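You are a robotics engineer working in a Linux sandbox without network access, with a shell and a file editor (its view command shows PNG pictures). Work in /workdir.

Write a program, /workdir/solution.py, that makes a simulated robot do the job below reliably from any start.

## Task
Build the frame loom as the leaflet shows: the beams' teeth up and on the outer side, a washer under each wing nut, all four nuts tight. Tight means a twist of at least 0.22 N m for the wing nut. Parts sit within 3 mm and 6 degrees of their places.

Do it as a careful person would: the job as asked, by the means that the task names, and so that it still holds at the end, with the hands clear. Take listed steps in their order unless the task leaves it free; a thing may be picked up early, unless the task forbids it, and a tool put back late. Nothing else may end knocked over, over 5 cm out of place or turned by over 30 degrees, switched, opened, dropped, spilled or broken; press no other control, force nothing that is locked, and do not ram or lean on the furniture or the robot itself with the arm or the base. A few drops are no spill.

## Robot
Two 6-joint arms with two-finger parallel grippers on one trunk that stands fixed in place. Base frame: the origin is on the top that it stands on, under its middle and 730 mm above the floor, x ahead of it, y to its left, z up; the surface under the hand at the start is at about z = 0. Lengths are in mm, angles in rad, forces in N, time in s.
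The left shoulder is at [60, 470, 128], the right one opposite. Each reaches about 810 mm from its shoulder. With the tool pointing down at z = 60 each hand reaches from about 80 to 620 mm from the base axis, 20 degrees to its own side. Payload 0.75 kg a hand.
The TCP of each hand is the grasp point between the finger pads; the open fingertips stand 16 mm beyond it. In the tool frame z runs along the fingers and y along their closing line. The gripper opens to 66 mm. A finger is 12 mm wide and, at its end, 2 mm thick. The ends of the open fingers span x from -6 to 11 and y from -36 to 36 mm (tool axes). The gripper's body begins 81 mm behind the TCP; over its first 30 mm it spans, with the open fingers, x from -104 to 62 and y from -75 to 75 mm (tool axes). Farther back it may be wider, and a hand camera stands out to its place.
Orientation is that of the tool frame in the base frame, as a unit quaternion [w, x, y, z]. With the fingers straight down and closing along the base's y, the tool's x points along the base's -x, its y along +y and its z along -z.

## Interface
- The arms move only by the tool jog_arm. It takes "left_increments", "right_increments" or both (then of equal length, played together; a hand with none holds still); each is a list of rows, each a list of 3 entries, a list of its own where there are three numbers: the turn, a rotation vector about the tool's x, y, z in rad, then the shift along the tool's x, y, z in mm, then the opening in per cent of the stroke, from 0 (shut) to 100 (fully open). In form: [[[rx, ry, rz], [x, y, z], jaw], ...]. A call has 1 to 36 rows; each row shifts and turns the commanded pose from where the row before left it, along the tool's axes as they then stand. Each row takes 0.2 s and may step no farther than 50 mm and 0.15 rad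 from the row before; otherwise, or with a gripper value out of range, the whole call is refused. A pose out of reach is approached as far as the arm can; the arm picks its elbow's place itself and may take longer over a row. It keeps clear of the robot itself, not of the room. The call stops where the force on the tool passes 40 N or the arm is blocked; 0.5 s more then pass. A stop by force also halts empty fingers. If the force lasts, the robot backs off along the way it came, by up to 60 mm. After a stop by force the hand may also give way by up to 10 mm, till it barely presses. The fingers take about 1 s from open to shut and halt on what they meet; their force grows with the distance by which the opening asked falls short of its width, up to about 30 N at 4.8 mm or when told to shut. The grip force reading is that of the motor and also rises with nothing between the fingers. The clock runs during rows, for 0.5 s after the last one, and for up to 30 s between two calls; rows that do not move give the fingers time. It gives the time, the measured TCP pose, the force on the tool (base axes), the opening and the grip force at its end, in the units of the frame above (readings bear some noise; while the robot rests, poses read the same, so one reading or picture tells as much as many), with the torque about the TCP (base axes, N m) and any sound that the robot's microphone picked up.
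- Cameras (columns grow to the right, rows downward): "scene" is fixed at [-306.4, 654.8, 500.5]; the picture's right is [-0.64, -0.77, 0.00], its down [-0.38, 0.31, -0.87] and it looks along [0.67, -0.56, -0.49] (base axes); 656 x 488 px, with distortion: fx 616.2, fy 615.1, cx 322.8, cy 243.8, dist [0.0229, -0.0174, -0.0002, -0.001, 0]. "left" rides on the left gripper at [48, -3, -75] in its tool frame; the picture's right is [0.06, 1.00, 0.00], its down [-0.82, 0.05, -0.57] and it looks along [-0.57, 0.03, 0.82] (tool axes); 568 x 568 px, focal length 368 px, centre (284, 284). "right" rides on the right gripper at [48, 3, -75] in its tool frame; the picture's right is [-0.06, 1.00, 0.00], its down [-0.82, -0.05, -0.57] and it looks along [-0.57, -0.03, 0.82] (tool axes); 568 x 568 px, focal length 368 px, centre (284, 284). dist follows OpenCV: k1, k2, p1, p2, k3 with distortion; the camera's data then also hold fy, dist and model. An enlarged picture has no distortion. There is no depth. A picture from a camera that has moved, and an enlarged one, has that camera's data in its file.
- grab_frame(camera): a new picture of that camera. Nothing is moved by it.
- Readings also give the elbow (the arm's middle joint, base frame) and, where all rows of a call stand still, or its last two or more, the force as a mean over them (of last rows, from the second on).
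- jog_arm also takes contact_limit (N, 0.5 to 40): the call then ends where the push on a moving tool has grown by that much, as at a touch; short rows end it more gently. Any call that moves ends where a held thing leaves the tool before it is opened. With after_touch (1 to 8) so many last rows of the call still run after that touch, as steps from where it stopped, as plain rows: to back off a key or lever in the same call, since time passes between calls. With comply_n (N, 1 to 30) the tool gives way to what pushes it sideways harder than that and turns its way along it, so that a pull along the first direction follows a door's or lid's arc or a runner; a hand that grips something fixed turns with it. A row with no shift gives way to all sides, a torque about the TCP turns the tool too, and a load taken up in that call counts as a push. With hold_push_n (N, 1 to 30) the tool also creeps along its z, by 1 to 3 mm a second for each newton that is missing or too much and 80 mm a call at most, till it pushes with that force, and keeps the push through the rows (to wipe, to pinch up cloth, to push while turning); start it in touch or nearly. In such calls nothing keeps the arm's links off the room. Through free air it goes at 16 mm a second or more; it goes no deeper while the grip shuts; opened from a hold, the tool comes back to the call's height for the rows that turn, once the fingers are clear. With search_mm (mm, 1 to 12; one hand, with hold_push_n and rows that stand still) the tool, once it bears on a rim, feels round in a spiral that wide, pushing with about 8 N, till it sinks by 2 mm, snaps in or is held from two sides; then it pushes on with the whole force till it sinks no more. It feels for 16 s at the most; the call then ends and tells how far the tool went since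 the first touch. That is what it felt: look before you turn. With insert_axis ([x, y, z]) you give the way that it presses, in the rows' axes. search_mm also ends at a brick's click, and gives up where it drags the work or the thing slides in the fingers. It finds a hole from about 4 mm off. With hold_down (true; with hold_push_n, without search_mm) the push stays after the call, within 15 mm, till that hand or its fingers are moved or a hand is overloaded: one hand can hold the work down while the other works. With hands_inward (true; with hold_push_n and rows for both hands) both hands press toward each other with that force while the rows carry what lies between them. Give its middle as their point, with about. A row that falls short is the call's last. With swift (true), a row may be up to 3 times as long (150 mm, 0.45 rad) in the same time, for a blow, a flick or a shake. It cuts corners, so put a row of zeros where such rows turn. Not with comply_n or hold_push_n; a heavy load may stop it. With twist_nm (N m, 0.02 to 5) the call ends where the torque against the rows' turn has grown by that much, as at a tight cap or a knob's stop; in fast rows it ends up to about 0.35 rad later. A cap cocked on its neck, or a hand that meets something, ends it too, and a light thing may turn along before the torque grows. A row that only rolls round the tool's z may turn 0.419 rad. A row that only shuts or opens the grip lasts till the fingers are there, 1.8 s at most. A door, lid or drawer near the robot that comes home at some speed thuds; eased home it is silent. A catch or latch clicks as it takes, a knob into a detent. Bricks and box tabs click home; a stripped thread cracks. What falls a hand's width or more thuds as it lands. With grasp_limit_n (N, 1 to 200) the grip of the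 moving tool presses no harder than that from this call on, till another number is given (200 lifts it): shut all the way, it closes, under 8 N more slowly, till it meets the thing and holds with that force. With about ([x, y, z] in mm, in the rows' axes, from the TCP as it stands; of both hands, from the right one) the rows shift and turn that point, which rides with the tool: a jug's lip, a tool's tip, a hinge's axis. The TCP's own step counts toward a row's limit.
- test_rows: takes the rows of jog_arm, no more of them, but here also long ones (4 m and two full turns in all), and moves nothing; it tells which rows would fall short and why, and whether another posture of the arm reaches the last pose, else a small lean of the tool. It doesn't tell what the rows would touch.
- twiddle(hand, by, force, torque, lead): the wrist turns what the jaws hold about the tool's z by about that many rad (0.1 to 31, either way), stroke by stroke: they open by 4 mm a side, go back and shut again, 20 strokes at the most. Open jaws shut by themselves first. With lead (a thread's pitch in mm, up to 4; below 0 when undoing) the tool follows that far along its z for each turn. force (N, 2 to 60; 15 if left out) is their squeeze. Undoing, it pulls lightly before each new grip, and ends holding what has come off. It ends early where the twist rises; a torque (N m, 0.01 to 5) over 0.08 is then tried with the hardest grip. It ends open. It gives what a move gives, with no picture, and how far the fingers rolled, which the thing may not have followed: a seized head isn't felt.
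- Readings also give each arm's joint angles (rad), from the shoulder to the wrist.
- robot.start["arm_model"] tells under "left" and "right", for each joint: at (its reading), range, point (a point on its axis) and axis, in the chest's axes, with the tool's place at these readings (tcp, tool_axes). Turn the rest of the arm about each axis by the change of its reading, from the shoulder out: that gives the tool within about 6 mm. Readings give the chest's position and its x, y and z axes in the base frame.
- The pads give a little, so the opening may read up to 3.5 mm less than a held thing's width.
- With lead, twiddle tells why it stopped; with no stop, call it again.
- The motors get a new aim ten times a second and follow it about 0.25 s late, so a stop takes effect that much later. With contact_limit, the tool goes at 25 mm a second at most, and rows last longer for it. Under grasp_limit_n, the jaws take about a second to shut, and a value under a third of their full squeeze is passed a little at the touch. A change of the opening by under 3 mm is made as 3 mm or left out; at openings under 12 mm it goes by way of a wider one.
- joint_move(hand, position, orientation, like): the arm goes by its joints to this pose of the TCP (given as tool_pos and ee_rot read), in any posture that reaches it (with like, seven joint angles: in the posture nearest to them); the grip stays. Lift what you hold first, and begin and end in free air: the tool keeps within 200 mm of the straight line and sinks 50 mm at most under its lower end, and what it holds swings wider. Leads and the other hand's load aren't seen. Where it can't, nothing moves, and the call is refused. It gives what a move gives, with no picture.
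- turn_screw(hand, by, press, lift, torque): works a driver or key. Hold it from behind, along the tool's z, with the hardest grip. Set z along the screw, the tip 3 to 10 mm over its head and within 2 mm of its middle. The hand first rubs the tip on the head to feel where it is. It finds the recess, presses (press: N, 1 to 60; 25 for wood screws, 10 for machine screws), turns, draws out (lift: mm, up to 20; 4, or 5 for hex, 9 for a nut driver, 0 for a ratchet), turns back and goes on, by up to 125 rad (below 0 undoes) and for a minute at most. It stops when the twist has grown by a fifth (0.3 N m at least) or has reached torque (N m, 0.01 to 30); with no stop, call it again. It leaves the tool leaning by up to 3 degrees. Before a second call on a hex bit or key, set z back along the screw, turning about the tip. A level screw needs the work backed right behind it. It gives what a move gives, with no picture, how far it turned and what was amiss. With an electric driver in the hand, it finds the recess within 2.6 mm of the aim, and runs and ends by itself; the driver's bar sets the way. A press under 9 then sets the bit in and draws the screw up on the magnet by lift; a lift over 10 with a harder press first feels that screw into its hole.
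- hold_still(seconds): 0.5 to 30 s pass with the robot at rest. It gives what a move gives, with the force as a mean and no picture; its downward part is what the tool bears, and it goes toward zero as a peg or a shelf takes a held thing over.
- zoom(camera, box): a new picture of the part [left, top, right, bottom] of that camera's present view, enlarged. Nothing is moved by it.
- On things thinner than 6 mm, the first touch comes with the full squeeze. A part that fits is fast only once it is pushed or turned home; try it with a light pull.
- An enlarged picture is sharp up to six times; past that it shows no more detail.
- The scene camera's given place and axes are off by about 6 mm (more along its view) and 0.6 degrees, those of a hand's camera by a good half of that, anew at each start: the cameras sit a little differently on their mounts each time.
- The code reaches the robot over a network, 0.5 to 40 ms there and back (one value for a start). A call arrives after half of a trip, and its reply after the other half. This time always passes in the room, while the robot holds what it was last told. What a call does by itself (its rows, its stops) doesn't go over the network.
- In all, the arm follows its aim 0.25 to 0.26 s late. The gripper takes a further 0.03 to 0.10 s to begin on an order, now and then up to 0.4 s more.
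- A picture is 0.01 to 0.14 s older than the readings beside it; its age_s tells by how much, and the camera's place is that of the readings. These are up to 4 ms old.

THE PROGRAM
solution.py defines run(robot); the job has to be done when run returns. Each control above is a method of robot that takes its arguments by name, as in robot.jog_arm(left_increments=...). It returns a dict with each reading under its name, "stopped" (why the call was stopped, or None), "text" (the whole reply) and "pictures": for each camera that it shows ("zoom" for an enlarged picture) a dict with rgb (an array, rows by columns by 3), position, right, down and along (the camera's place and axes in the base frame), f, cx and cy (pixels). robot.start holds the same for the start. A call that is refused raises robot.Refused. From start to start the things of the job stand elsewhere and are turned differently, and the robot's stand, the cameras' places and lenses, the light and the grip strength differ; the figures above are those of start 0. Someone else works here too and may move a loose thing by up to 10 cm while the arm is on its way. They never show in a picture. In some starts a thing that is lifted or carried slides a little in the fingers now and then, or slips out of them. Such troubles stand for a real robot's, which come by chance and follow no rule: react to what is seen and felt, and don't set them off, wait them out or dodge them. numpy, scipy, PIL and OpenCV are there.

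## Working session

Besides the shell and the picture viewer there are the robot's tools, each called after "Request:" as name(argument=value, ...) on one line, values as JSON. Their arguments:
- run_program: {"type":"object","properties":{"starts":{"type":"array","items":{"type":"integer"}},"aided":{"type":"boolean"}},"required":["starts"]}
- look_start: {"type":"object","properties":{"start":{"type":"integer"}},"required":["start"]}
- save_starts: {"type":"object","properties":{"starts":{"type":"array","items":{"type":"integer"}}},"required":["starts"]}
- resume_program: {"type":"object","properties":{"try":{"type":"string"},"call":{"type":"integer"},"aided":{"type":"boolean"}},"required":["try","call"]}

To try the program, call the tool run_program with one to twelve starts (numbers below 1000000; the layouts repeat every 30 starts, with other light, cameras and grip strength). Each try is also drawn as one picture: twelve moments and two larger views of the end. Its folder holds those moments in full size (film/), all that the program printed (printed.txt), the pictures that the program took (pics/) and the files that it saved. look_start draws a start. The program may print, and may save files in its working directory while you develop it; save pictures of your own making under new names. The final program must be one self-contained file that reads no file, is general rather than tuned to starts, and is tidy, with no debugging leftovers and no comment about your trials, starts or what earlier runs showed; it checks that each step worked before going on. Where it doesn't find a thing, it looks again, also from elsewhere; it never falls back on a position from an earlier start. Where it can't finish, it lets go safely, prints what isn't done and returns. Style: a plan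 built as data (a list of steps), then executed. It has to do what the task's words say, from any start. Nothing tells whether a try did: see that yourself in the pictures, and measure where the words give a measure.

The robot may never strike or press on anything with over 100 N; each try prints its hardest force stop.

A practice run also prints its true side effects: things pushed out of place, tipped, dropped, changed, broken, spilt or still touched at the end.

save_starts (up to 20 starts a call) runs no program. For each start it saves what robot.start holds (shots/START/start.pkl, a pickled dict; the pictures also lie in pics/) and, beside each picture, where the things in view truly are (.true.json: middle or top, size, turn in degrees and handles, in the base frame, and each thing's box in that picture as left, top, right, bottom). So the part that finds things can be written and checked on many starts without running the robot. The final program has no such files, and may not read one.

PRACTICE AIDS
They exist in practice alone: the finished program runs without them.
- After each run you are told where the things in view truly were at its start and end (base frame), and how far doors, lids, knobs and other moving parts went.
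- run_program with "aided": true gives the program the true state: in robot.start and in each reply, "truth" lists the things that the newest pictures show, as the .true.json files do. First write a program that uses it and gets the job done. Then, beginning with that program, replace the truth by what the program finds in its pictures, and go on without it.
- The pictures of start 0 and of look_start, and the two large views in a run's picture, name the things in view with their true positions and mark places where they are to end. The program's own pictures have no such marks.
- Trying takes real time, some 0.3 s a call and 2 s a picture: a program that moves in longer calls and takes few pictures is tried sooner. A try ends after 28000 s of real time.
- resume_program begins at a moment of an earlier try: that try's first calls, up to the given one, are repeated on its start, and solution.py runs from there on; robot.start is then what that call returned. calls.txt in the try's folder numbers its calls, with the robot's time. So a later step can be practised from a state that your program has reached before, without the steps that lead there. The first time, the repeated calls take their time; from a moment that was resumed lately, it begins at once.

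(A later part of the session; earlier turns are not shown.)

```bash
cd /workdir; cat src/70_loom.py
```

```text
# ---------------------------------------------------------------- the loom

REACH = 535.0
PECKS = [(0, 0)] * 3 + [(1, 0), (-1, 0), (0, 1), (0, -1), (1.2, 1.2), (-1.2, -1.2), (-1.2, 1.2), (1.2, -1.2)]
TIGHT = 0.31


class Seat:
    """A part's place on the frame, the yaws in which it fits, how far it slides on, and the loose seats under it."""

    def __init__(self, kind, x, y, z, yaws, depth, below=()):
        self.kind, self.depth, self.below, self.part, self.tries = kind, depth, below, None, 0
        self.poses = [flat(x, y, rad(yaw), z) for yaw in yaws]


class Loom(Hands):
    """Mounts the parts on the frame. The left hand mounts; the right hand passes it what lies on its side."""

    @property
    def frame(self):
        return self.all(FRAME)[0]

    def loose(self, kind):
        things = [thing for thing in self.all(kind) if thing.parent is None and not thing.lost]
        return sorted(things, key=lambda thing: norm(thing.middle - self.frame.middle))

    def seatings(self, seat, local):
        """The poses in the frame at which the left hand can seat a part that it holds so, easiest first."""
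        ways = []
        for place in seat.poses:
            T = self.frame.T @ place @ inv(local)
            cost = strain(self.left, T, shift(z=seat.depth + 30) @ T)
            if cost < np.inf:
                cost += 0.4 * (1 + T[:3, 0] @ unit(self.frame.middle - T[:3, 3]))
                cost += 9 * (seat.kind is NUT and self.left.solve(T)[5] > -0.4)
                ways.append((cost, T, place))
        parts = [thing for thing in self.things if thing.kind in KINDS]
        for cost, T, place in sorted(ways, key=lambda way: way[0]):
            if cost < 3.5 and self.clearance(hand_shape(STROKE), T, parts) > 8:
                yield place

    def seating(self, seat, local):
        for place in self.seatings(seat, local):
            return place
        raise Trouble('the hand cannot reach the seat of the %s' % seat.kind.name)

    def mounting_hold(self, thing, seat, most, skip=()):
        """A hold of the left hand with which the thing can go straight to its seat."""
        if thing.upright:
            for hold in self.holds([self.left], thing, MOUNTING):
                if hold.cost < most and self.fits_in(hold, skip) and any(True for _ in self.seatings(seat, hold.local)):
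                    return hold
        return None

    def fetch(self, seat):
        """Gets a part for the seat into the left hand."""
        def ready(there, thing):
            return self.mounting_hold(there, seat, 0.7, [thing])

        for _ in range(6):
            if not self.loose(seat.kind):
                self.search(seat.kind)
            things = [thing for thing in self.obstacles(seat) if thing.kind is seat.kind] or self.loose(seat.kind)
            for thing in things:
                hold = self.mounting_hold(thing, seat, 1.6)
                if hold:
                    return self.pick(hold)
            if not (seat.kind is WASHER and self.pass_washer(things, ready) or self.prepare(things, ready)
                    or any(map(self.tip_off, things))):
                self.inspect(things)
                break
        raise Trouble('no %s can be taken' % seat.kind.name)

    def prepare(self, things, wanted):
        """Makes one move that brings one of the things nearer to standing where it is wanted, if there is one."""
        def slanting(there):
            return sum(abs(hold.pitch) > 0.6 and hold.cost < 1.5 for hold, _ in self.slants(there, [thing])) > (thing.kind is NUT) * 2

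        for thing in things:
            way, near = self.move if thing.upright else self.stand_up, RELAY if thing.shape.size < 50 else thing.middle
            if way(thing, near, lambda there: wanted(there, thing)):
                return True
        for thing in things:
            if not thing.upright and (self.move(thing, thing.middle, slanting) if thing.kind.brink(thing.T) is None
                                      else self.roll_over(thing, RELAY)):
                return True
        return any(self.drag(thing) for thing in things if thing.kind is not BLOCK and not self.perch(thing))

    def pass_washer(self, washers, ready):
        """Lays a washer on a heddle block's prong, where the left hand gets a deep grip on it; or sets a block for that."""
        holds = [hold for washer in washers for hold in self.holds([self.right], washer, MOVING, (0, -20, 20, -36, 36))]
        holds = list(islice(filter(self.fits_in, sorted(holds, key=lambda hold: hold.rank)), 4))
        out, _, height = RIDGES[BLOCK]

        def way(block, stand_in=None):
            self.things.append(block)
            try:
                for hold, x, turn in product(holds, (out, -out), (0, np.pi)):
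                    place = block.T @ flat(x, 0, turn - np.arctan2(*hold.grip.axis[1::-1]), height)
                    T = place @ inv(hold.local)
                    if (strain(self.right, T, shift(z=HOVER) @ T) < 1.2 and ready(Thing(WASHER, place), stand_in)
                            and self.admits(T, 30, 18, [hold.thing, stand_in])):
                        return hold, place
                return None
            finally:
                self.things.pop()

        blocks = [block for block in self.loose(BLOCK) if block not in map(self.perch, washers)]
        for block in blocks:
            found = block.upright and way(block)
            if found:
                self.pick(found[0])
                self.put(self.right, found[1], block)
                return True
        return bool(holds) and self.prepare(blocks, way)

    def tip_off(self, thing):
        """Tilts the heddle block on which the thing has come to lie, so that it slides off; tells whether it did."""
        under = [block for block in self.loose(BLOCK) if block is not thing and not self.perch(thing)
                 and block.shape.distance(apply(inv(block.T), [thing.middle]), 9) < 9]
        for block in under:
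            for hold in self.holds(self.arms, block, TURNING, (-29, 29)):
                raised = shift(z=10) @ hold.T
                tilted = raised @ PAD @ pose(rot_y(-2.2 * hold.pitch)) @ inv(PAD)
                if (strain(hold.arm, tilted) < 2 and self.fits_in(hold, [thing])
                        and self.admits(tilted, 32, 32, [block, thing])):
                    note('TIP', thing, block.middle)
                    thing.lost = True
                    self.pick(hold)
                    for T in raised, tilted, shift(z=HOVER) @ raised:
                        hold.arm.line(T)
                    self.set_aside(hold.arm, block.middle + 70 * unit(RELAY - block.middle))
                    return True
        return False

    def locate_frame(self, arm, view):
        guess = levelled(self.frame.T)
        spread = spread_about(guess, view.T[:3, 3], 1.5, 0.3) + spread_of(3, 0, 0, 1.5)
        if not any(self.fit(self.frame, view, [guess], spread * (mm / 5) ** 2, mm) for mm in (5, 16)):
            self.frame.lost = True
            raise Trouble('the frame is not where it was')

    def vantage(self, T):
        """A pose near T from which the left hand's camera sees the frame past what the hand holds."""
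        arm, outward = self.left, np.sign(T[:3, 1] @ (T[:3, 3] - self.frame.middle))
        for far in (65, -60) if arm.held.shape.size > 50 else ():
            P = T @ shift(far, 30 * outward)
            if strain(arm, P) < 2.5 and all(self.room(arm, step, arm.opening, 9) > 8 for step in between(T, P, 15)):
                return P
        return T @ shift(y=16 * outward * (arm.held.shape.size > 25))

    def approach(self, seat):
        """Carries the part to just over its seat; gives a function for the hand's pose at a height over it."""
        arm, thing = self.left, self.left.held
        place = self.seating(seat, thing.local)

        def goal(up):
            return shift(z=up) @ self.frame.T @ place @ inv(thing.local)

        self.travel(arm, self.vantage(goal(seat.depth + 22)))
        arm.rest()
        if not self.locate_held(arm):
            raise Trouble('the %s does not lie well in the hand' % thing.kind.name)
        self.locate_frame(arm, arm.look(apply(self.frame.T @ place, thing.shape.tips), 45))
        arm.line(goal(seat.depth + 21))
        return goal

    def height(self, goal):
        return apply(self.left.T, TIP)[2] - apply(goal(0), TIP)[2]

    def centred(self, seat):
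        """Whether the nut or washer in the hand is seen to have the bolt's end in its hole."""
        arm, thing = self.left, self.left.held
        arm.rest()
        self.locate_held(arm)
        self.locate_frame(arm, arm.look(apply(thing.T, thing.shape.tips), 45))
        off = apply(inv(self.frame.T), thing.T[:3, 3]) - [*seat.poses[0][:2, 3], BOLT_TOP]
        note('CENTRED', off)
        return norm(off[:2]) < 1.2 and off[2] < (-0.55 if seat.kind is NUT else -1.4)

    def slide_on(self, seat, peck):
        """One try at sliding the part on, shifted by peck; tells whether it went on."""
        arm, goal = self.left, self.approach(seat)
        foot = apply(arm.held.local, arm.held.shape.tips * [1, 1, 0])
        self.align(arm, shift(*peck) @ goal(seat.depth), (7.5, 4.5, 2.3), foot, 0.9)
        arm.creep(shift(*peck) @ goal(seat.depth - 5), TIP, 1.2)
        sunk = seat.depth - self.height(goal)
        note('PECK', arm.held, peck, sunk, np.array(arm.robot.last['left_force']))
        if seat.kind is NUT or seat.kind is WASHER and 1 < sunk <= 2.8:
            if self.centred(seat):
                return True
        elif sunk > 2.8:
            home = max(0, lowest(arm.held.shape, goal(0) @ arm.held.local) - lowest(hand_shape(STROKE), goal(0)))
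            for enough in (1.2, 2.2):
                arm.creep(goal(home - 1), TIP, 3)
                note('HOME', home, self.height(goal), np.array(arm.robot.last['left_force']))
                if self.height(goal) < home + enough:
                    return True
                if self.height(goal) > home + 3.5:
                    break
        arm.line(shift(z=seat.depth + 15 - self.height(goal)) @ arm.T, 6)
        return False

    def obstacles(self, seat):
        """The loose things that lie in the way of a part to this seat."""
        way = [shift(z=up) @ self.frame.T @ seat.poses[0] for up in (3, 14, 25)]
        return [thing for kind in KINDS[2:] for thing in self.loose(kind)
                if any(self.clearance(seat.kind.shape, T, set(self.things) - {thing}, 2) < 1 for T in way)]

    def clear(self, seat):
        """Takes other things off the seat; a part of the right kind that has fallen into it may stay."""
        for thing in self.obstacles(seat):
            local = inv(self.frame.T) @ thing.T
            if thing.kind is not seat.kind:
                note('CLEAR', thing, thing.T)
                if not self.move(thing, thing.middle if thing.shape.size > 50 else RELAY, lambda _: True):
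                    self.drag(thing)
                    self.inspect([thing])
                if thing in self.obstacles(seat):
                    raise Trouble('the %s lies in the way' % thing.kind.name)
            elif any(norm(gap(place, local) / [3, 3, seat.depth, 0.3, 0.3, 0.3]) < 1 for place in seat.poses):
                thing.tried[seat] += 1
                if thing.tried[seat] == 1:
                    seat.part, thing.parent, thing.local = thing, self.frame, local

    def mount(self, seat):
        """Fetches a part and slides it on to its bolts or pegs, or into its slots. A nut gets its first half turn."""
        arm = self.left
        if not seat.part:
            seat.tries += 1
            for below in seat.below if seat.tries > 1 else ():
                self.mount(below)
            if norm((self.frame.T @ seat.poses[0])[:2, 3] - arm.shoulder[:2, 3]) > REACH + 20:
                self.draw_frame()
            self.clear(seat)
        if not seat.part:
            self.fetch(seat)
            if not any(self.slide_on(seat, peck) for peck in PECKS):
                raise Trouble('the %s does not go on' % seat.kind.name)
            if seat.kind is NUT:
                arm.roll(np.pi, 0.2)
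            seat.part = arm.held
            self.release(arm, self.frame)
        self.confirm(seat)

    def sits(self, arm, seat):
        """Whether the part is seen in its seat from where the hand is; a nut may sit at any turn and height."""
        thing = seat.part
        place = thing.local = min(seat.poses, key=lambda place: norm(gap(place, thing.local)[3:]))
        arm.rest()
        view = arm.look(apply(thing.T, thing.shape.tips), 40 if arm.T[2, 3] < 130 else 300)
        self.locate_frame(arm, view)
        if thing.shape.size < 25:
            view = arm.look(apply(thing.T, thing.shape.tips), 9)
        if seat.kind is NUT:
            guesses = [thing.T @ flat(0, 0, rad(yaw), up) for yaw in range(0, 180, 30) for up in (0, 5)]
            found = inv(self.frame.T) @ best_fit(thing.shape, guesses, spread_of(0.7, 2, 2, 20), view, 4).T
            place = thing.local = flat(*place[:2, 3], yaw_of(found), min(found[2, 3], BOLT_TOP - 1.5))
        spread = spread_of(1.5, 0.3, 3 if seat.kind is NUT else 0.5, 0.01 if seat.kind is WASHER else 1.5)
        thing.lost = not self.fit(thing, view, [thing.T], spread, 4)
        note('CONFIRM', thing, not thing.lost, inv(place) @ thing.local, place[2, 3])
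        if thing.lost or norm(gap(place, thing.local) / [2.5, 2.5, 2.5, 0.1, 0.1, 0.1]) > 1:
            return False
        thing.local = place
        return True

    def confirm(self, seat):
        """Sees that the part sits in its seat, from further off too before it is given up."""
        thing = seat.part
        if norm(apply(self.left.T, TIP) - thing.middle) < 90 and self.sits(self.left, seat):
            return
        for arm, T in self.lookouts(apply(self.frame.T, seat.poses[0][:3, 3]))[:2]:
            self.travel(arm, T, STROKE)
            if self.sits(arm, seat):
                return
        thing.attach(None, thing.T)
        seat.part = None
        raise Trouble('the %s does not sit in its place' % thing.kind.name)

    def wrench(self, end, idle):
        """Turns the nut on in small steps, up to the joint angle end; tells whether it got tight."""
        arm, twists, yaw = self.left, [0.0], yaw_of(self.frame.T)
        arm.settle()
        while arm.q[5] < end:
            arm.roll(rad(5))
            twists.append(arm.twist - idle)
            note('TWIST', deg(arm.q[5]), twists[-1], arm.opening)
            if min(twists[-2:]) > TIGHT - 0.03 and np.mean(twists[-2:]) > TIGHT:
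                return True
            if twists[-1] > 0.15:
                self.locate_frame(arm, arm.look())
                if abs(wrap(yaw_of(self.frame.T) - yaw)) > rad(3):
                    if np.mean(twists[-2:]) < TIGHT - 0.05:
                        raise Trouble('the frame turns with the nut')
                    return True
        return False

    def screw_down(self, seat):
        """Turns the nut by half turns, gripping its hub between the wings, till it is tight."""
        arm, nut = self.left, seat.part

        def goal():
            ways = [self.frame.T @ pointing((*nut.local[:2, 3], BOLT_TOP + 13), yaw_of(nut.local) + turn)
                    for turn in (0, np.pi)]
            return min(ways, key=lambda T: abs(backward(inv(arm.base) @ T)[5] + np.pi / 2))

        def descend():
            self.align(arm, goal(), (4, 0), [TIP], 2.5, 2.5)
            arm.settle()

        self.travel(arm, shift(z=28) @ goal(), 42)
        descend()
        idle = [0.06]
        for _ in range(20):
            start = arm.aim[5]
            arm.grip(0)
            note('STROKE', apply(inv(self.frame.T) @ arm.T, 16 * EZ) - nut.local[:3, 3] * [1, 1, 0], deg(arm.q[5]), arm.opening, idle[-1])
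            if not 9.5 < arm.opening < 15.5:
                raise Trouble('the fingers missed the wing nut on its bolt')
            try:
                arm.roll(min(np.pi, LIMITS[1, 5] - start), 0.2, twist_nm=0.15)
                idle.append(arm.twist)
            except Stopped:
                if self.wrench(min(start + np.pi, LIMITS[1, 5]), np.median(idle)):
                    break
            arm.grip(42)
            arm.roll(max(-np.pi, LIMITS[0, 5] - arm.aim[5]))
            if norm(apply(arm.T, TIP) - apply(goal(), TIP)) < 3.2:
                arm.trim(goal())
            else:
                descend()
        else:
            raise Trouble('the wing nut does not get tight')
        arm.roll(arm.q[5] - arm.aim[5])
        arm.grip(30)
        arm.line(shift(z=HOVER) @ arm.T, 20)

    def tighten(self, seat):
        """Puts a nut on its bolt, if there is none, and screws it down tight."""
        self.mount(seat)
        self.screw_down(seat)
        self.confirm(seat)
        if seat.part.local[2, 3] > seat.poses[0][2, 3] + 1.3:
            raise Trouble('the wing nut is not down on its washer')

    def workable(self, T, reach):
        """Whether the left hand can turn right round over each bolt of a frame at T."""
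        bolts = apply(T, [(x, y, BEAM_TOP + 16) for x, y in BOLTS])
        spans = norm(bolts[:, :2] - self.left.shoulder[:2, 3], axis=1)
        fixed = [thing for thing in self.things if thing.kind not in KINDS]
        return spans.max() < reach and spans.min() > 230 and all(
            thing.shape.distance(apply(inv(thing.T), [bolt + up * EZ]), 200) > 120
            for thing in fixed for bolt in bolts for up in (85, 140))

    def frame_berth(self):
        """A workable place for the frame with little in its way; also what it sweeps over, and what lies there."""
        frame, ways = self.frame, []
        start = outline_of(apply(frame.T, frame.shape.tips))
        others = [(thing, thing.footprints()) for thing in self.things
                  if thing is not frame and thing.parent is None and thing.known]
        for x, y, turn in product(range(-180, 41, 10), range(-20, 221, 10), (0, -12, 12, -24, 24)):
            T = levelled(nudge(frame.T, np.r_[x, y, 0, 0, 0, rad(turn)]))
            if self.workable(T, REACH):
                sweep = outline_of(np.vstack([start, outline_of(apply(T, frame.shape.tips), 14)]))
                met = [thing for thing, outlines in others
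                       if any(cv2.intersectConvexConvex(sweep, outline)[0] > 0 for outline in outlines)]
                if all(thing.kind.grips for thing in met):
                    cost = np.hypot(x, y) + 2 * abs(turn) + sum(50 + thing.shape.size / 2 for thing in met)
                    ways.append((cost, T, sweep, met))
        if not ways:
            raise Trouble('there is no place for the frame')
        return min(ways, key=lambda way: way[0])[1:]

    def draw_frame(self):
        """Slides the frame to where the left hand reaches all of it, clearing its way first."""
        arm, frame = self.left, self.frame
        for _ in range(8):
            if self.workable(frame.T, REACH + 14):
                return
            place, sweep, met = self.frame_berth()
            if not met:
                self.travel(arm, next(T for owner, T in self.lookouts(place[:3, 3]) if owner is arm), STROKE)
                self.review(arm)
                place, sweep, met = self.frame_berth()
            note('FRAME', frame.T, '->', place, *met)
            if met:
                wider = [outline_of(sweep, 8)]
                if not any(self.move(thing, thing.middle, lambda there: True, wider) for thing in met):
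                    break
                continue
            holds = [hold for hold in self.holds([arm], frame, MOVING) if self.fits_in(hold)
                     and strain(arm, place @ inv(hold.local)) < 1.5]
            if not holds:
                break
            self.pick(holds[0])
            arm.line(place @ inv(frame.local), 8, learn=False)
            self.release(arm)
            frame.local = levelled(frame.T)
            arm.rest()
            self.locate_frame(arm, arm.look())
        raise Trouble('the frame cannot be brought within reach')

    def recover(self):
        """Frees the hands and looks for what has got lost, so that a step can begin anew."""
        for arm in self.arms:
            if arm.held or lowest(hand_shape(STROKE), arm.T) < 70:
                self.empty(arm)
        for kind in KINDS:
            if any(thing.lost and thing.tried['search'] < 2 for thing in self.all(kind)):
                self.search(kind)
        if any(frame.lost for frame in self.all(FRAME)):
            raise Trouble('the frame is not to be found')

    def retire(self):
        for arm in self.arms:
            self.park(arm)
```

```bash
cd /workdir; for n in 42 45 48 52 53 54 55 56; do echo "=== $n"; grep -E "CHAOS|found|TROUBLE|PREP|DRAG|MOVE|GIVEUP|STUCK|opening" runs/040_start$n/log.txt | cut -c1-220 | head -40; done; cat dev/wdrop.py | head -80; cat dev/full.py | head -80; cat tools/build.py
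```

```text
=== 42
99 t156 opening 17.00 18
102 t165 CHAOS washer (232.6 -189.4 65.4|-7.1 -7.4 82.1)
137 t200 found washer (204.7 -87.1 6.3|55.4 7.0 -156.9) 0.70 0.64 62 True [-27.87 102.31 4.74] TRUE off [0.78 0.27 1.10] tilt 90
137 t200 PREP washer (204.7 -87.1 6.3|55.4 7.0 -156.9)
137 t200 MOVE washer right [204.22 -87.27 6.90] -> (233.5 18.0 5.6|0.0 38.9 0.0)
144 t211 found washer (205.9 -86.5 4.5|-17.9 53.9 33.8) 0.73 0.59 107 True [1.17 0.60 -1.76] TRUE off [-1.41 -0.85 3.03] tilt 90
144 t211 TROUBLE the washer is not where it was
147 t214 PREP washer (205.9 -86.5 4.5|-17.9 53.9 33.8)
147 t214 MOVE washer right [206.41 -86.15 4.97] -> (233.4 -6.0 6.9|0.0 50.0 0.0)
156 t217 TROUBLE the washer is not where it was
271 t343 found wing nut (521.7 -170.2 7.1|-29.8 -117.4 -118.7) 0.86 0.85 24 False [-0.79 -0.08 0.01] TRUE off [0.26 0.26 0.05] tilt 90
296 t361 found washer (203.9 -92.0 3.3|-60.3 10.8 149.1) 0.62 0.60 94 True [-1.96 -5.46 -1.20] TRUE off [1.60 4.82 4.11] tilt 90
296 t361 PREP washer (203.9 -92.0 3.3|-60.3 10.8 149.1)
296 t361 MOVE washer right [203.40 -91.82 3.89] -> (233.4 6.0 6.2|0.0 44.1 0.0)
307 t368 TROUBLE the washer is not where it was
529 t574 found washer (234.3 -172.8 13.2|57.0 65.4 -67.3) 0.84 0.74 96 True [30.37 -80.83 9.89] TRUE off [-29.40 86.62 -5.34] tilt 90
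529 t574 PREP washer (234.3 -172.8 13.2|57.0 65.4 -67.3)
529 t574 DRAG washer right [234.40 -173.62 13.34] [20.00 0.00 0.00]
539 t579 TROUBLE the washer is not where it was
=== 45
99 t159 opening 16.70 18
101 t162 CHAOS washer (274.1 -53.1 52.2|10.6 -15.8 -113.9)
109 t171 found washer (266.0 -57.8 -0.0|-0.0 0.0 39.3) 0.85 0.81 121 False [-7.83 -2.85 -2.50] TRUE off [-1.04 -0.22 0.20] tilt 180
118 t183 opening 15.80 18
120 t187 CHAOS washer (153.6 -148.8 64.1|10.1 5.5 -62.5)
128 t194 found washer (167.2 -149.4 -0.0|-0.1 0.1 55.6) 0.84 0.80 116 False [13.80 -1.15 -1.76] TRUE off [-1.18 1.40 0.20] tilt 180
128 t194 PREP washer (167.2 -149.4 -0.0|-0.1 0.1 55.6)
128 t194 DRAG washer right [167.18 -149.40 0.80] [20.00 0.00 0.00]
144 t212 found washer (182.4 -149.2 -0.0|0.1 0.0 -171.9) 0.90 0.82 195 False [-4.77 0.25 -0.00] TRUE off [-1.41 1.15 0.20] tilt 180
144 t212 TROUBLE the washer is not where it was
156 t224 opening 15.60 18
158 t231 CHAOS washer (299.0 -180.4 54.4|1.2 -2.8 44.4)
166 t238 found washer (294.0 -207.3 -0.0|-0.0 0.1 26.7) 0.92 0.88 132 False [-5.11 -26.99 -0.43] TRUE off [-1.02 0.25 0.20] tilt 0
175 t250 opening 15.80 18
177 t253 CHAOS washer (265.0 -139.7 59.4|0.2 5.9 61.1)
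185 t259 found washer (262.1 -141.4 -0.0|-0.1 0.1 45.0) 0.91 0.84 125 False [-2.68 -1.65 -0.93] TRUE off [-1.07 0.42 0.20] tilt 0
194 t271 opening 15.60 18
195 t272 TROUBLE stopped in row 1 (right hand): the held thing left the tool; the commanded pose is now the measured one
202 t279 found washer (267.6 -146.3 -0.0|-0.0 0.1 43.5) 0.91 0.86 123 False [5.10 -4.31 -0.04] TRUE off [-0.61 0.34 0.20] tilt 0
202 t279 PREP washer (267.6 -146.3 -0.0|-0.0 0.1 43.5)
202 t279 DRAG washer right [267.61 -146.34 0.80] [0.00 20.00 0.00]
218 t300 found washer (269.9 -132.5 -0.0|-0.0 0.1 21.3) 0.81 0.80 166 False [2.24 -6.19 -0.00] TRUE off [-0.86 -0.47 0.20] tilt 0
218 t300 TROUBLE the washer is not where it was
230 t312 opening 0.00 18
232 t314 TROUBLE the fingers missed the washer
241 t321 found washer (266.8 -137.5 -0.0|-0.0 0.1 19.5) 0.99 0.98 204 False [-3.21 -4.72 0.06] TRUE off [-0.80 0.46 0.21] tilt 0
241 t321 TROUBLE the washer is not where it was
253 t338 opening 15.60 18
254 t338 TROUBLE stopped in row 1 (right hand): the held thing left the tool; the commanded pose is now the measured one
261 t345 found washer (270.5 -137.9 -2.1|-3.2 0.3 168.0) 0.98 0.96 122 True [2.85 1.56 -2.16] TRUE off [-1.48 -0.06 2.28] tilt 0
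264 t350 TROUBLE there is no room to take the washer
264 t350 STUCK (272.5 -139.2 -2.6|2.2 -4.3 167.6) TRUE off [-3.47 1.19 2.78] tilt 0
273 t360 opening 16.70 18
275 t362 CHAOS washer (166.1 -159.4 58.5|11.4 -12.5 -99.2)
283 t370 found washer (172.4 -152.9 -0.0|-0.1 0.1 57.8) 0.85 0.81 117 False [6.01 7.13 -2.30] TRUE off [-1.38 0.88 0.20] tilt 180
286 t375 TROUBLE there is no room to take the washer
298 t392 opening 15.80 18
300 t394 CHAOS washer (420.6 -72.5 45.8|1.6 1.8 19.0)
379 t478 found washer (419.8 -71.6 11.7|49.6 42.6 -89.3) 0.98 0.96 92 True [-0.64 -0.87 11.31] TRUE off [-0.66 -2.73 3.86] tilt 121
379 t478 PREP washer (419.8 -71.6 11.7|49.6 42.6 -89.3)
=== 48
5 t8 TROUBLE survey the right arm does not get to its place 
7 t11 TROUBLE survey stopped in row 5 (right hand): the arm was blocked; the commanded pose is now the measured one 
9 t13 TROUBLE survey the hand fell short in row 2 (row 2: joint 3, 5 at its end (1 is at the shoulder); short by 32.0 mm and 0.14 rad) 
11 t14 TROUBLE survey the hand fell short in row 1 (row 1: joint 3, 5 at its end (1 is at the shoulder); short by 28.0 mm and 0.105 rad) 
13 t16 TROUBLE survey the hand fell short in row 1 (row 1: joint 3, 5 at its end (1 is at the shoulder); short by 28.0 mm and 0.105 rad) 
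15 t17 TROUBLE survey the hand fell short in row 1 (row 1: joint 3, 5 at its end (1 is at the shoulder); short by 28.0 mm and 0.105 rad) 
17 t19 TROUBLE survey the hand fell short in row 1 (row 1: joint 3, 5 at its end (1 is at the shoulder); short by 28.0 mm and 0.105 rad) 
19 t20 TROUBLE survey the hand fell short in row 1 (row 1: joint 3, 5 at its end (1 is at the shoulder); short by 28.0 mm and 0.105 rad) 
21 t22 TROUBLE survey the hand fell short in row 1 (row 1: joint 3, 5 at its end (1 is at the shoulder); short by 29.0 mm and 0.105 rad) 
23 t23 TROUBLE survey the hand fell short in row 1 (row 1: joint 3, 5 at its end (1 is at the shoulder); short by 19.0 mm and 0.087 rad) 
25 t25 TROUBLE survey the hand fell short in row 1 (row 1: joint 3, 5 at its end (1 is at the shoulder); short by 28.0 mm and 0.105 rad) 
27 t26 TROUBLE survey the hand fell short in row 1 (row 1: joint 3, 5 at its end (1 is at the shoulder); short by 28.0 mm and 0.105 rad) 
29 t28 TROUBLE survey the hand fell short in row 1 (row 1: joint 3, 5 at its end (1 is at the shoulder); short by 28.0 mm and 0.105 rad) 
31 t29 TROUBLE survey the hand fell short in row 1 (row 1: joint 3, 5 at its end (1 is at the shoulder); short by 28.0 mm and 0.105 rad) 
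33 t31 TROUBLE survey the hand fell short in row 1 (row 1: joint 3, 5 at its end (1 is at the shoulder); short by 28.0 mm and 0.105 rad) 
35 t32 TROUBLE survey the hand fell short in row 1 (row 1: joint 3, 5 at its end (1 is at the shoulder); short by 29.0 mm and 0.105 rad) 
37 t34 TROUBLE survey the hand fell short in row 1 (row 1: joint 3, 5 at its end (1 is at the shoulder); short by 29.0 mm and 0.105 rad) 
39 t35 TROUBLE survey the hand fell short in row 1 (row 1: joint 3, 5 at its end (1 is at the shoulder); short by 28.0 mm and 0.105 rad) 
41 t37 TROUBLE survey the hand fell short in row 1 (row 1: joint 3, 5 at its end (1 is at the shoulder); short by 28.0 mm and 0.105 rad) 
43 t38 TROUBLE survey the hand fell short in row 1 (row 1: joint 3, 5 at its end (1 is at the shoulder); short by 19.0 mm and 0.087 rad) 
=== 52
99 t159 opening 16.80 18
101 t164 CHAOS washer (433.4 -134.2 70.0|5.6 2.0 47.3)
168 t248 found wing nut (451.7 -281.7 6.9|22.2 -117.3 -113.2) 0.92 0.87 23 False [-5.12 -8.39 -0.08] TRUE off [5.61 5.35 0.36] tilt 90
324 t381 found washer (473.8 -45.0 37.7|13.6 87.3 -14.1) 0.92 0.66 84 True [40.88 89.28 36.77] TRUE off [1.39 -82.71 -20.70] tilt 0
324 t381 PREP washer (473.8 -45.0 37.7|13.6 87.3 -14.1)
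324 t381 DRAG washer right [474.61 -45.29 37.70] [35.00 0.00 0.00]
334 t396 PREP washer (508.8 -45.0 9.0|13.9 89.2 -13.9)
334 t396 DRAG washer right [509.61 -45.29 8.97] [-10.00 -17.32 0.00]
344 t400 TROUBLE the washer is not where it was
560 t606 found washer (307.2 -47.5 27.0|111.8 27.3 -112.1) 0.92 0.65 80 True [-201.62 -2.41 18.03] TRUE off [37.49 -80.18 -10.00] tilt 0
560 t606 PREP washer (307.2 -47.5 27.0|111.8 27.3 -112.1)
570 t615 TROUBLE the washer is not where it was
=== 53
99 t164 opening 16.90 18
101 t171 CHAOS washer (445.5 -125.9 75.8|2.4 6.7 141.5)
154 t224 found washer (445.1 -129.0 -0.0|0.1 0.1 -69.7) 0.78 0.73 61 False [-0.42 -3.26 -0.86] TRUE off [0.90 2.96 0.20] tilt 0
164 t241 opening 16.60 18
166 t249 CHAOS washer (163.2 -149.2 77.0|-9.3 -5.0 108.2)
176 t258 found washer (164.5 -150.3 8.9|-1.6 1.6 87.7) 0.97 0.94 144 True [1.35 -0.10 7.46] TRUE off [-0.46 2.24 0.33] tilt 0
179 t263 TROUBLE there is no room to take the washer
182 t266 PREP washer (165.3 -149.3 7.6|2.1 2.9 87.8)
182 t266 DRAG washer right [165.30 -149.30 8.45] [-17.32 10.00 0.00]
200 t286 found washer (154.2 -145.6 8.6|0.5 2.4 -21.6) 0.90 0.87 190 True [6.31 -6.28 0.92] TRUE off [-0.28 2.60 0.63] tilt 0
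200 t286 TROUBLE the washer is not where it was
212 t299 opening 15.60 18
215 t310 CHAOS washer (307.6 -152.9 78.7|-7.9 -2.5 154.5)
223 t316 found washer (305.3 -154.0 8.0|-0.1 0.1 45.3) 0.97 0.95 142 False [-3.40 -0.37 7.10] TRUE off [0.71 1.95 0.20] tilt 0
232 t326 opening 15.60 18
234 t330 CHAOS washer (469.2 -104.4 80.1|14.4 -9.5 112.2)
310 t416 found washer (477.1 -113.9 -0.0|-0.1 0.1 57.4) 0.67 0.68 73 False [7.99 -9.65 -2.27] TRUE off [0.85 1.87 0.20] tilt 180
310 t416 PREP washer (477.1 -113.9 -0.0|-0.1 0.1 57.4)
310 t416 DRAG washer right [477.15 -113.87 0.80] [20.00 0.00 0.00]
328 t445 found wing nut (459.8 -100.0 5.7|70.7 56.7 32.6) 0.93 0.87 71 False [1.37 4.78 -1.21] TRUE off [0.41 1.57 1.13] tilt 90
329 t445 found washer (488.6 -109.8 -0.0|-0.2 0.6 32.9) 0.89 0.82 183 False [-8.60 4.05 -0.01] TRUE off [1.44 1.82 0.21] tilt 180
329 t445 TROUBLE the washer is not where it was
342 t464 opening 0.00 18
344 t466 TROUBLE the fingers missed the washer
353 t473 found washer (493.7 -112.6 -0.0|-0.5 0.5 91.6) 0.91 0.89 184 False [4.38 -2.87 0.15] TRUE off [0.28 2.59 0.21] tilt 180
353 t473 TROUBLE the washer is not where it was
366 t489 opening 0.00 18
368 t492 TROUBLE the fingers missed the washer
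378 t500 found washer (499.5 -109.0 -0.0|-0.4 0.5 84.2) 0.91 0.88 180 False [6.29 2.88 0.16] TRUE off [0.46 2.01 0.21] tilt 180
378 t500 TROUBLE the washer is not where it was
392 t517 opening 15.60 18
395 t521 CHAOS washer (291.6 -65.0 50.4|31.7 18.2 58.7)
620 t744 found wing nut (459.5 -99.7 7.0|72.9 53.9 26.2) 0.75 0.69 27 False [-0.32 0.33 1.24] TRUE off [1.28 2.07 -0.01] tilt 90
625 t744 found washer (255.0 35.3 35.4|-1.3 88.1 1.3) 0.85 0.86 62 True [-35.91 100.44 30.33] TRUE off [27.16 -96.33 -18.44] tilt 0
=== 54
99 t156 opening 17.00 18
101 t160 CHAOS washer (225.7 -138.6 73.0|-0.5 0.4 -43.7)
109 t166 found washer (224.4 -145.5 0.0|0.0 0.0 -114.3) 1.00 1.00 117 False [-0.54 -6.44 -0.09] TRUE off [12.60 -1.45 2.20] tilt 16
109 t166 PREP washer (224.4 -145.5 0.0|0.0 0.0 -114.3)
109 t166 DRAG washer right [224.40 -145.55 0.80] [-0.00 -20.00 0.00]
125 t189 found washer (223.8 -145.0 1.3|15.2 14.3 -92.7) 1.00 1.00 149 True [-0.65 20.58 1.30] TRUE off [13.26 0.22 0.94] tilt 16
125 t189 TROUBLE the washer is not where it was
131 t197 TROUBLE there is no room to take the washer
143 t214 opening 16.00 18
145 t222 CHAOS washer (446.2 -132.4 81.3|-22.8 6.0 148.9)
153 t236 found wing nut (165.3 -160.2 10.6|64.4 124.4 67.8) 0.96 0.94 24 False [-13.81 -54.63 3.63] TRUE off [14.66 0.73 0.32] tilt 121
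204 t288 found washer (452.5 -148.0 8.0|-0.0 0.0 0.2) 0.99 0.99 100 False [5.59 -16.10 5.32] TRUE off [14.53 0.99 0.20] tilt 180
213 t298 opening 16.00 18
215 t304 CHAOS washer (397.1 -229.8 87.0|-9.9 21.7 163.5)
223 t312 found washer (402.7 -227.0 2.5|26.3 25.3 -89.4) 0.98 0.97 109 True [5.53 2.58 -0.07] TRUE off [12.31 0.47 2.86] tilt 32
232 t322 opening 0.00 18
234 t324 TROUBLE the fingers missed the washer
242 t330 found washer (395.0 -222.3 2.6|35.1 33.4 -87.9) 1.00 1.00 80 True [-7.08 4.49 -2.23] TRUE off [13.07 0.80 2.78] tilt 40
242 t330 PREP washer (395.0 -222.3 2.6|35.1 33.4 -87.9)
242 t330 MOVE washer right [394.93 -222.80 3.22] -> (257.7 -42.5 6.2|-22.8 39.4 57.0)
252 t341 opening 1.30 18
254 t344 TROUBLE the fingers missed the washer
261 t348 found washer (394.3 -238.1 -0.0|-0.0 0.1 16.4) 0.89 0.89 125 False [0.14 -16.28 -5.22] TRUE off [13.71 0.11 0.20] tilt 0
270 t360 opening 16.00 18
272 t366 CHAOS washer (451.3 -133.1 78.7|-1.2 4.5 -153.0)
340 t444 found washer (458.2 -153.2 7.8|0.3 0.6 -52.4) 1.00 1.00 133 True [6.20 -21.28 7.21] TRUE off [13.79 1.21 0.44] tilt 180
343 t451 TROUBLE there is no room to take the washer
346 t453 PREP washer (458.1 -152.7 7.7|-3.9 -1.6 -47.2)
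346 t453 DRAG washer right [458.10 -152.60 8.47] [50.00 0.00 0.00]
361 t473 found wing nut (372.1 -82.0 10.3|35.2 -141.4 -79.2) 0.79 0.76 50 False [0.14 5.82 -0.31] TRUE off [13.53 -0.79 0.35] tilt 121
362 t473 found washer (460.0 -152.0 8.0|-0.1 0.1 73.1) 0.87 0.79 166 False [-48.06 0.65 0.32] TRUE off [12.96 0.01 0.20] tilt 180
362 t473 TROUBLE the washer is not where it was
375 t493 opening 16.00 18
378 t501 CHAOS washer (462.4 -100.5 49.1|-0.6 -3.6 -81.7)
387 t515 found washer (461.7 -99.0 8.0|0.1 0.1 -61.6) 0.93 0.92 116 False [0.58 1.12 7.57] TRUE off [13.27 1.02 0.20] tilt 180
397 t531 opening 0.00 18
399 t533 TROUBLE the fingers missed the washer
411 t545 opening 15.50 18
413 t548 CHAOS washer (402.6 -116.6 61.6|-24.4 8.0 -36.0)
421 t553 found washer (402.3 -111.8 15.8|-35.6 43.9 72.1) 0.94 0.89 91 True [1.00 6.18 11.86] TRUE off [13.53 -0.78 -0.29] tilt 128
=== 55
99 t160 opening 16.70 18
101 t162 CHAOS washer (311.1 -147.7 90.2|6.6 -5.0 -76.0)
109 t168 found washer (298.9 -156.6 8.0|-0.1 0.0 170.1) 1.00 1.00 151 False [-11.87 -7.60 6.78] TRUE off [-1.94 -0.45 1.20] tilt 174
117 t173 found washer (314.6 -158.0 8.0|-0.1 0.1 81.1) 1.00 1.00 134 False [13.32 -17.15 -7.98] TRUE off [-1.57 -0.95 0.20] tilt 180
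117 t173 PREP washer (298.9 -156.6 8.0|-0.1 0.0 170.1)
117 t173 DRAG washer right [298.94 -156.55 8.80] [-20.00 0.00 0.00]
133 t190 found washer (298.6 -156.6 8.0|0.3 0.0 -172.8) 1.00 1.00 185 False [19.67 -0.02 -0.00] TRUE off [-2.62 -0.43 1.20] tilt 174
133 t190 TROUBLE the washer is not where it was
136 t194 PREP washer (298.6 -156.6 8.0|0.3 0.0 -172.8)
136 t194 DRAG washer right [298.62 -156.57 8.80] [-20.00 0.00 0.00]
152 t210 found washer (295.0 -157.1 8.0|0.0 0.3 -2.3) 0.77 0.67 167 False [16.37 -0.54 -0.01] TRUE off [-1.99 -0.89 0.21] tilt 180
152 t210 TROUBLE the washer is not where it was
164 t223 opening 15.70 18
166 t226 CHAOS washer (420.5 -132.9 45.5|-5.4 13.7 -78.7)
216 t277 found washer (421.0 -133.8 14.0|-46.4 38.9 91.8) 1.00 1.00 62 True [-0.56 -1.84 11.95] TRUE off [-1.88 0.18 -0.51] tilt 138
216 t277 PREP washer (421.0 -133.8 14.0|-46.4 38.9 91.8)
216 t277 DRAG washer right [420.99 -133.81 14.83] [-17.32 -10.00 0.00]
223 t286 found washer (421.3 -132.5 14.1|-41.2 28.0 105.7) 0.99 0.99 175 True [0.32 1.27 0.11] TRUE off [-2.11 -0.96 -0.73] tilt 138
223 t286 TROUBLE the washer is not where it was
226 t289 PREP washer (421.3 -132.5 14.1|-41.2 28.0 105.7)
226 t289 DRAG washer right [421.31 -132.54 14.94] [-17.32 -10.00 0.00]
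236 t292 TROUBLE the washer is not where it was
288 t355 found washer (421.3 -135.3 21.0|-41.5 27.8 106.3) 0.96 0.94 88 True [-0.05 -2.77 6.86] TRUE off [-2.06 1.81 -7.59] tilt 138
288 t355 PREP washer (421.3 -135.3 21.0|-41.5 27.8 106.3)
288 t355 MOVE washer right [421.06 -134.81 21.59] -> (269.5 -6.0 6.1|0.0 42.6 0.0)
291 t362 TROUBLE there is no room to take the washer
303 t380 found wing nut (514.8 -195.8 6.9|67.3 75.0 69.0) 0.95 0.92 39 False [125.21 19.00 -8.18] TRUE off [-1.78 -1.78 0.52] tilt 90
327 t428 found wing nut (390.2 -215.9 15.0|82.5 59.0 83.1) 0.83 0.77 20 False [108.55 14.13 -3.64] TRUE off [-2.18 -1.05 -0.06] tilt 90
327 t428 PREP washer (421.1 -132.4 13.3|-41.1 28.8 107.5)
327 t428 DRAG washer right [420.95 -131.87 13.91] [0.00 20.00 0.00]
337 t443 PREP washer (421.1 -112.4 13.3|-41.1 28.8 107.5)
337 t443 MOVE washer right [420.95 -111.87 13.91] -> (269.5 -6.0 6.1|0.0 42.7 0.0)
343 t449 found washer (420.4 -129.0 8.0|0.2 0.2 -71.5) 0.73 0.63 146 False [-0.73 -16.63 -5.34] TRUE off [-1.42 -1.00 0.21] tilt 180
343 t449 TROUBLE the washer is not where it was
346 t452 PREP washer (420.4 -129.0 8.0|0.2 0.2 -71.5)
346 t452 DRAG washer right [420.42 -129.00 8.79] [17.32 10.00 0.00]
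362 t471 found washer (421.4 -129.0 7.5|3.4 2.9 -97.8) 1.00 1.00 215 True [-16.30 -10.03 -0.50] TRUE off [-1.43 -0.92 0.71] tilt 180
362 t471 TROUBLE the washer is not where it was
365 t474 PREP washer (421.4 -129.0 7.5|3.4 2.9 -97.8)
365 t474 DRAG washer right [421.43 -129.08 8.29] [30.31 17.50 0.00]
=== 56
99 t160 opening 16.70 18
101 t165 CHAOS washer (411.4 -174.2 54.9|-1.1 24.4 -174.2)
109 t172 found washer (411.4 -174.5 8.0|-0.0 0.2 33.3) 0.92 0.88 136 False [0.99 0.24 5.52] TRUE off [1.58 0.51 0.20] tilt 0
118 t182 opening 15.70 18
120 t186 CHAOS washer (165.3 57.9 73.7|1.1 -3.7 30.6)
129 t197 found washer (193.1 63.8 -0.0|0.0 0.1 -50.4) 0.80 0.79 114 False [27.68 4.08 -0.64] TRUE off [1.87 0.23 0.20] tilt 180
138 t208 opening 15.80 18
140 t213 CHAOS washer (152.2 65.3 78.0|-3.4 12.0 28.2)
148 t222 found washer (198.5 8.5 -0.0|0.1 0.1 -62.5) 0.80 0.79 108 False [46.14 -56.44 -1.93] TRUE off [1.48 0.48 0.20] tilt 0
158 t238 opening 16.70 18
160 t243 CHAOS washer (470.6 -139.3 76.0|-0.4 -0.3 -144.4)
210 t298 found washer (469.9 -140.4 8.0|0.0 0.1 -63.9) 0.87 0.86 67 False [-0.43 -1.45 7.91] TRUE off [2.05 1.35 0.20] tilt 0
214 t309 TROUBLE there is no room to take the washer
226 t324 opening 16.70 18
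228 t326 CHAOS washer (393.7 -184.5 84.1|1.2 -16.7 -55.7)
236 t333 found washer (396.5 -194.7 -0.0|-0.0 0.1 22.6) 0.88 0.88 126 False [2.18 -9.07 -2.56] TRUE off [2.49 0.68 0.20] tilt 180
245 t344 opening 15.80 18
247 t348 CHAOS washer (233.2 -138.3 65.4|8.7 -12.0 -50.0)
255 t355 found washer (241.4 -130.0 -0.0|-0.1 0.1 49.9) 0.83 0.83 119 False [8.30 8.56 -2.20] TRUE off [1.60 1.03 0.20] tilt 180
265 t365 opening 15.50 18
266 t366 TROUBLE stopped in row 2 (right hand): the held thing left the tool; the commanded pose is now the measured one
273 t371 found washer (236.8 -128.9 -0.0|-0.0 0.1 40.0) 0.95 0.92 110 False [0.99 -1.97 -0.05] TRUE off [2.15 0.90 0.20] tilt 180
283 t385 opening 15.50 18
284 t386 TROUBLE stopped in row 2 (right hand): the held thing left the tool; the commanded pose is now the measured one
291 t395 found washer (237.4 -131.1 -0.0|-0.0 0.1 46.2) 0.98 0.97 120 False [1.56 -4.20 -0.10] 
291 t395 PREP washer (237.4 -131.1 -0.0|-0.0 0.1 46.2)
291 t395 DRAG washer right [237.38 -131.13 0.80] [20.00 0.00 0.00]
309 t416 found washer (253.5 -126.0 -0.0|-0.1 0.0 166.6) 0.96 0.92 218 False [-3.89 5.13 -0.00] TRUE off [2.51 -0.00 0.20] tilt 180
309 t416 TROUBLE the washer is not where it was
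322 t435 opening 16.70 18
324 t439 CHAOS washer (430.3 -86.6 64.5|5.6 0.3 -117.6)
458 t574 found washer (323.1 -2.8 34.4|102.6 14.0 -131.9) 0.72 0.69 61 True [-108.19 82.37 33.65] TRUE off [16.61 -74.97 -17.64] tilt 0
458 t574 PREP washer (323.1 -2.8 34.4|102.6 14.0 -131.9)
458 t574 MOVE washer left [322.39 -3.03 34.64] -> (269.4 -6.0 6.9|0.0 50.0 0.0)
468 t579 found washer (489.3 -6.0 31.4|-0.7 24.1 3.5) 0.80 0.60 81 True [166.19 -3.17 -2.99] TRUE off [-18.65 -77.03 -15.18] tilt 0
468 t579 TROUBLE the washer is not where it was
478 t592 found washer (487.7 -1.5 41.9|-111.1 22.8 117.3) 0.79 0.66 110 True [-1.62 4.51 10.46] TRUE off [-15.97 -81.84 -24.95] tilt 0
478 t592 TROUBLE the washer is not where it was
481 t595 PREP washer (487.7 -1.5 41.9|-111.1 22.8 117.3)
481 t595 MOVE washer right [486.97 -1.16 41.95] -> (269.5 -6.3 6.9|-13.1 48.8 28.1)
exec(open('/workdir/dev/base.py').read())
KIND=WASHER;CALLS=520
def run(robot):
    rng=np.random.default_rng(int(abs(robot.start['left_tool_pos'][0]*1000+robot.start['right_tool_pos'][1]*10)))
    robot=SPY[0]=Spy(robot)
    job=Loom(robot);job.done=0;attempt(job,'survey',job.survey,[]);save(job,'0');B=dict(t=None,n=0)
    def cycle():
        if B['t'] is None or B['t'].lost and B['t'].tried['search']>=2:
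            if B['t']: note('GIVEUP',B['t'],B['t'].T,truth_of(B['t'],B['t'].T))
            B['t']=job.loose(KIND)[0]
        t=B['t']
        for _ in range(4):
            if t.lost: job.search(KIND)
            if t.lost: raise Trouble('lost')
            hs=[h for h in job.holds(job.arms,t,MOVING,(0,-20,20,-36,36)) if h.cost<2 and job.fits_in(h)] if t.upright else []
            if hs: break
            note('PREP',t,t.T)
            if not (not t.upright and job.roll_over(t,RELAY) or job.drag(t) or job.tip_off(t)):
                job.inspect([t]);raise Trouble('no way')
        h=hs[0];job.pick(h);arm=h.arm
        for _ in range(200):
            o=rng.choice([x for x in job.things if x.kind in KINDS and x is not t]+job.all(BOARD)*3+job.all(FRAME)*3+job.all(BLOCK))
            p=apply(o.T,o.shape.skin[rng.integers(len(o.shape.skin))])+rng.normal(0,7,3);p[2]=rng.uniform(62,100)
            T=pointing(p,heading(arm,p)+rng.uniform(-2,2),rng.uniform(-.3,.3))
            if 130<p[0]<480 and -280<p[1]<480 and strain(arm,T)<1.2 and job.room(arm,T,40,10)>=10: break
        else: T=shift(z=60)@arm.T
        job.travel(arm,T);note('CHAOS',t,t.T);arm.grip(34);B['n']+=1
        job.empty(arm);save(job,str(B['n']));job.recover()
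    while robot.n<CALLS and job.loose(KIND):
        t0=B['n'];note('STEP')
        for i in range(6):
            try:
                if i: job.recover()
                cycle();break
            except (Trouble,Stopped) as e: note('TROUBLE',e)
            if robot.n>CALLS: break
        else:
            note('STUCK',B['t'].T,truth_of(B['t'],B['t'].T));B['t'].parent=job.frame;B['t'].local=inv(job.frame.T)@B['t'].local;B['t']=None
exec(open('/workdir/dev/base.py').read())
RESUME=None
def run(robot):
    robot=SPY[0]=Spy(robot)
    if RESUME: job=load(Loom,robot,RESUME)
    else:
        job=Loom(robot);job.done=0;attempt(job,'survey',job.survey,[]);job.near=np.sign(job.frame.T[1,0]);save(job,'0')
        note('missing',[k.name for k in KINDS if job.missing(k)])
    steps=plan(job)
    for i,st in enumerate(steps):
        if i<job.done: continue
        note('STEP',st[0])
        if not attempt(job,*st): print('FAILED',st[0]);break
        job.done=i+1;save(job,str(i+1))
    attempt(job,'free',job.recover,[]);attempt(job,'retire',job.retire,[])
import glob,re,ast,sys
text=''.join(open(f).read() for f in sorted(glob.glob('/workdir/src/[1-8]*.py')))
lines=[l for l in text.split('\n') if not re.match(r'\s*(note\(|TRACE)',l)]
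text='\n'.join(lines).rstrip('\n')+'\n'
ast.parse(text)
assert 'TRACE' not in text and 'truth' not in text and 'robot.last' not in text and '__import__' not in text
open(sys.argv[1] if len(sys.argv)>1 else '/workdir/solution.py','w').write(text)
print(len(text.split('\n')),'lines; longest',max(map(len,text.split('\n'))))
```

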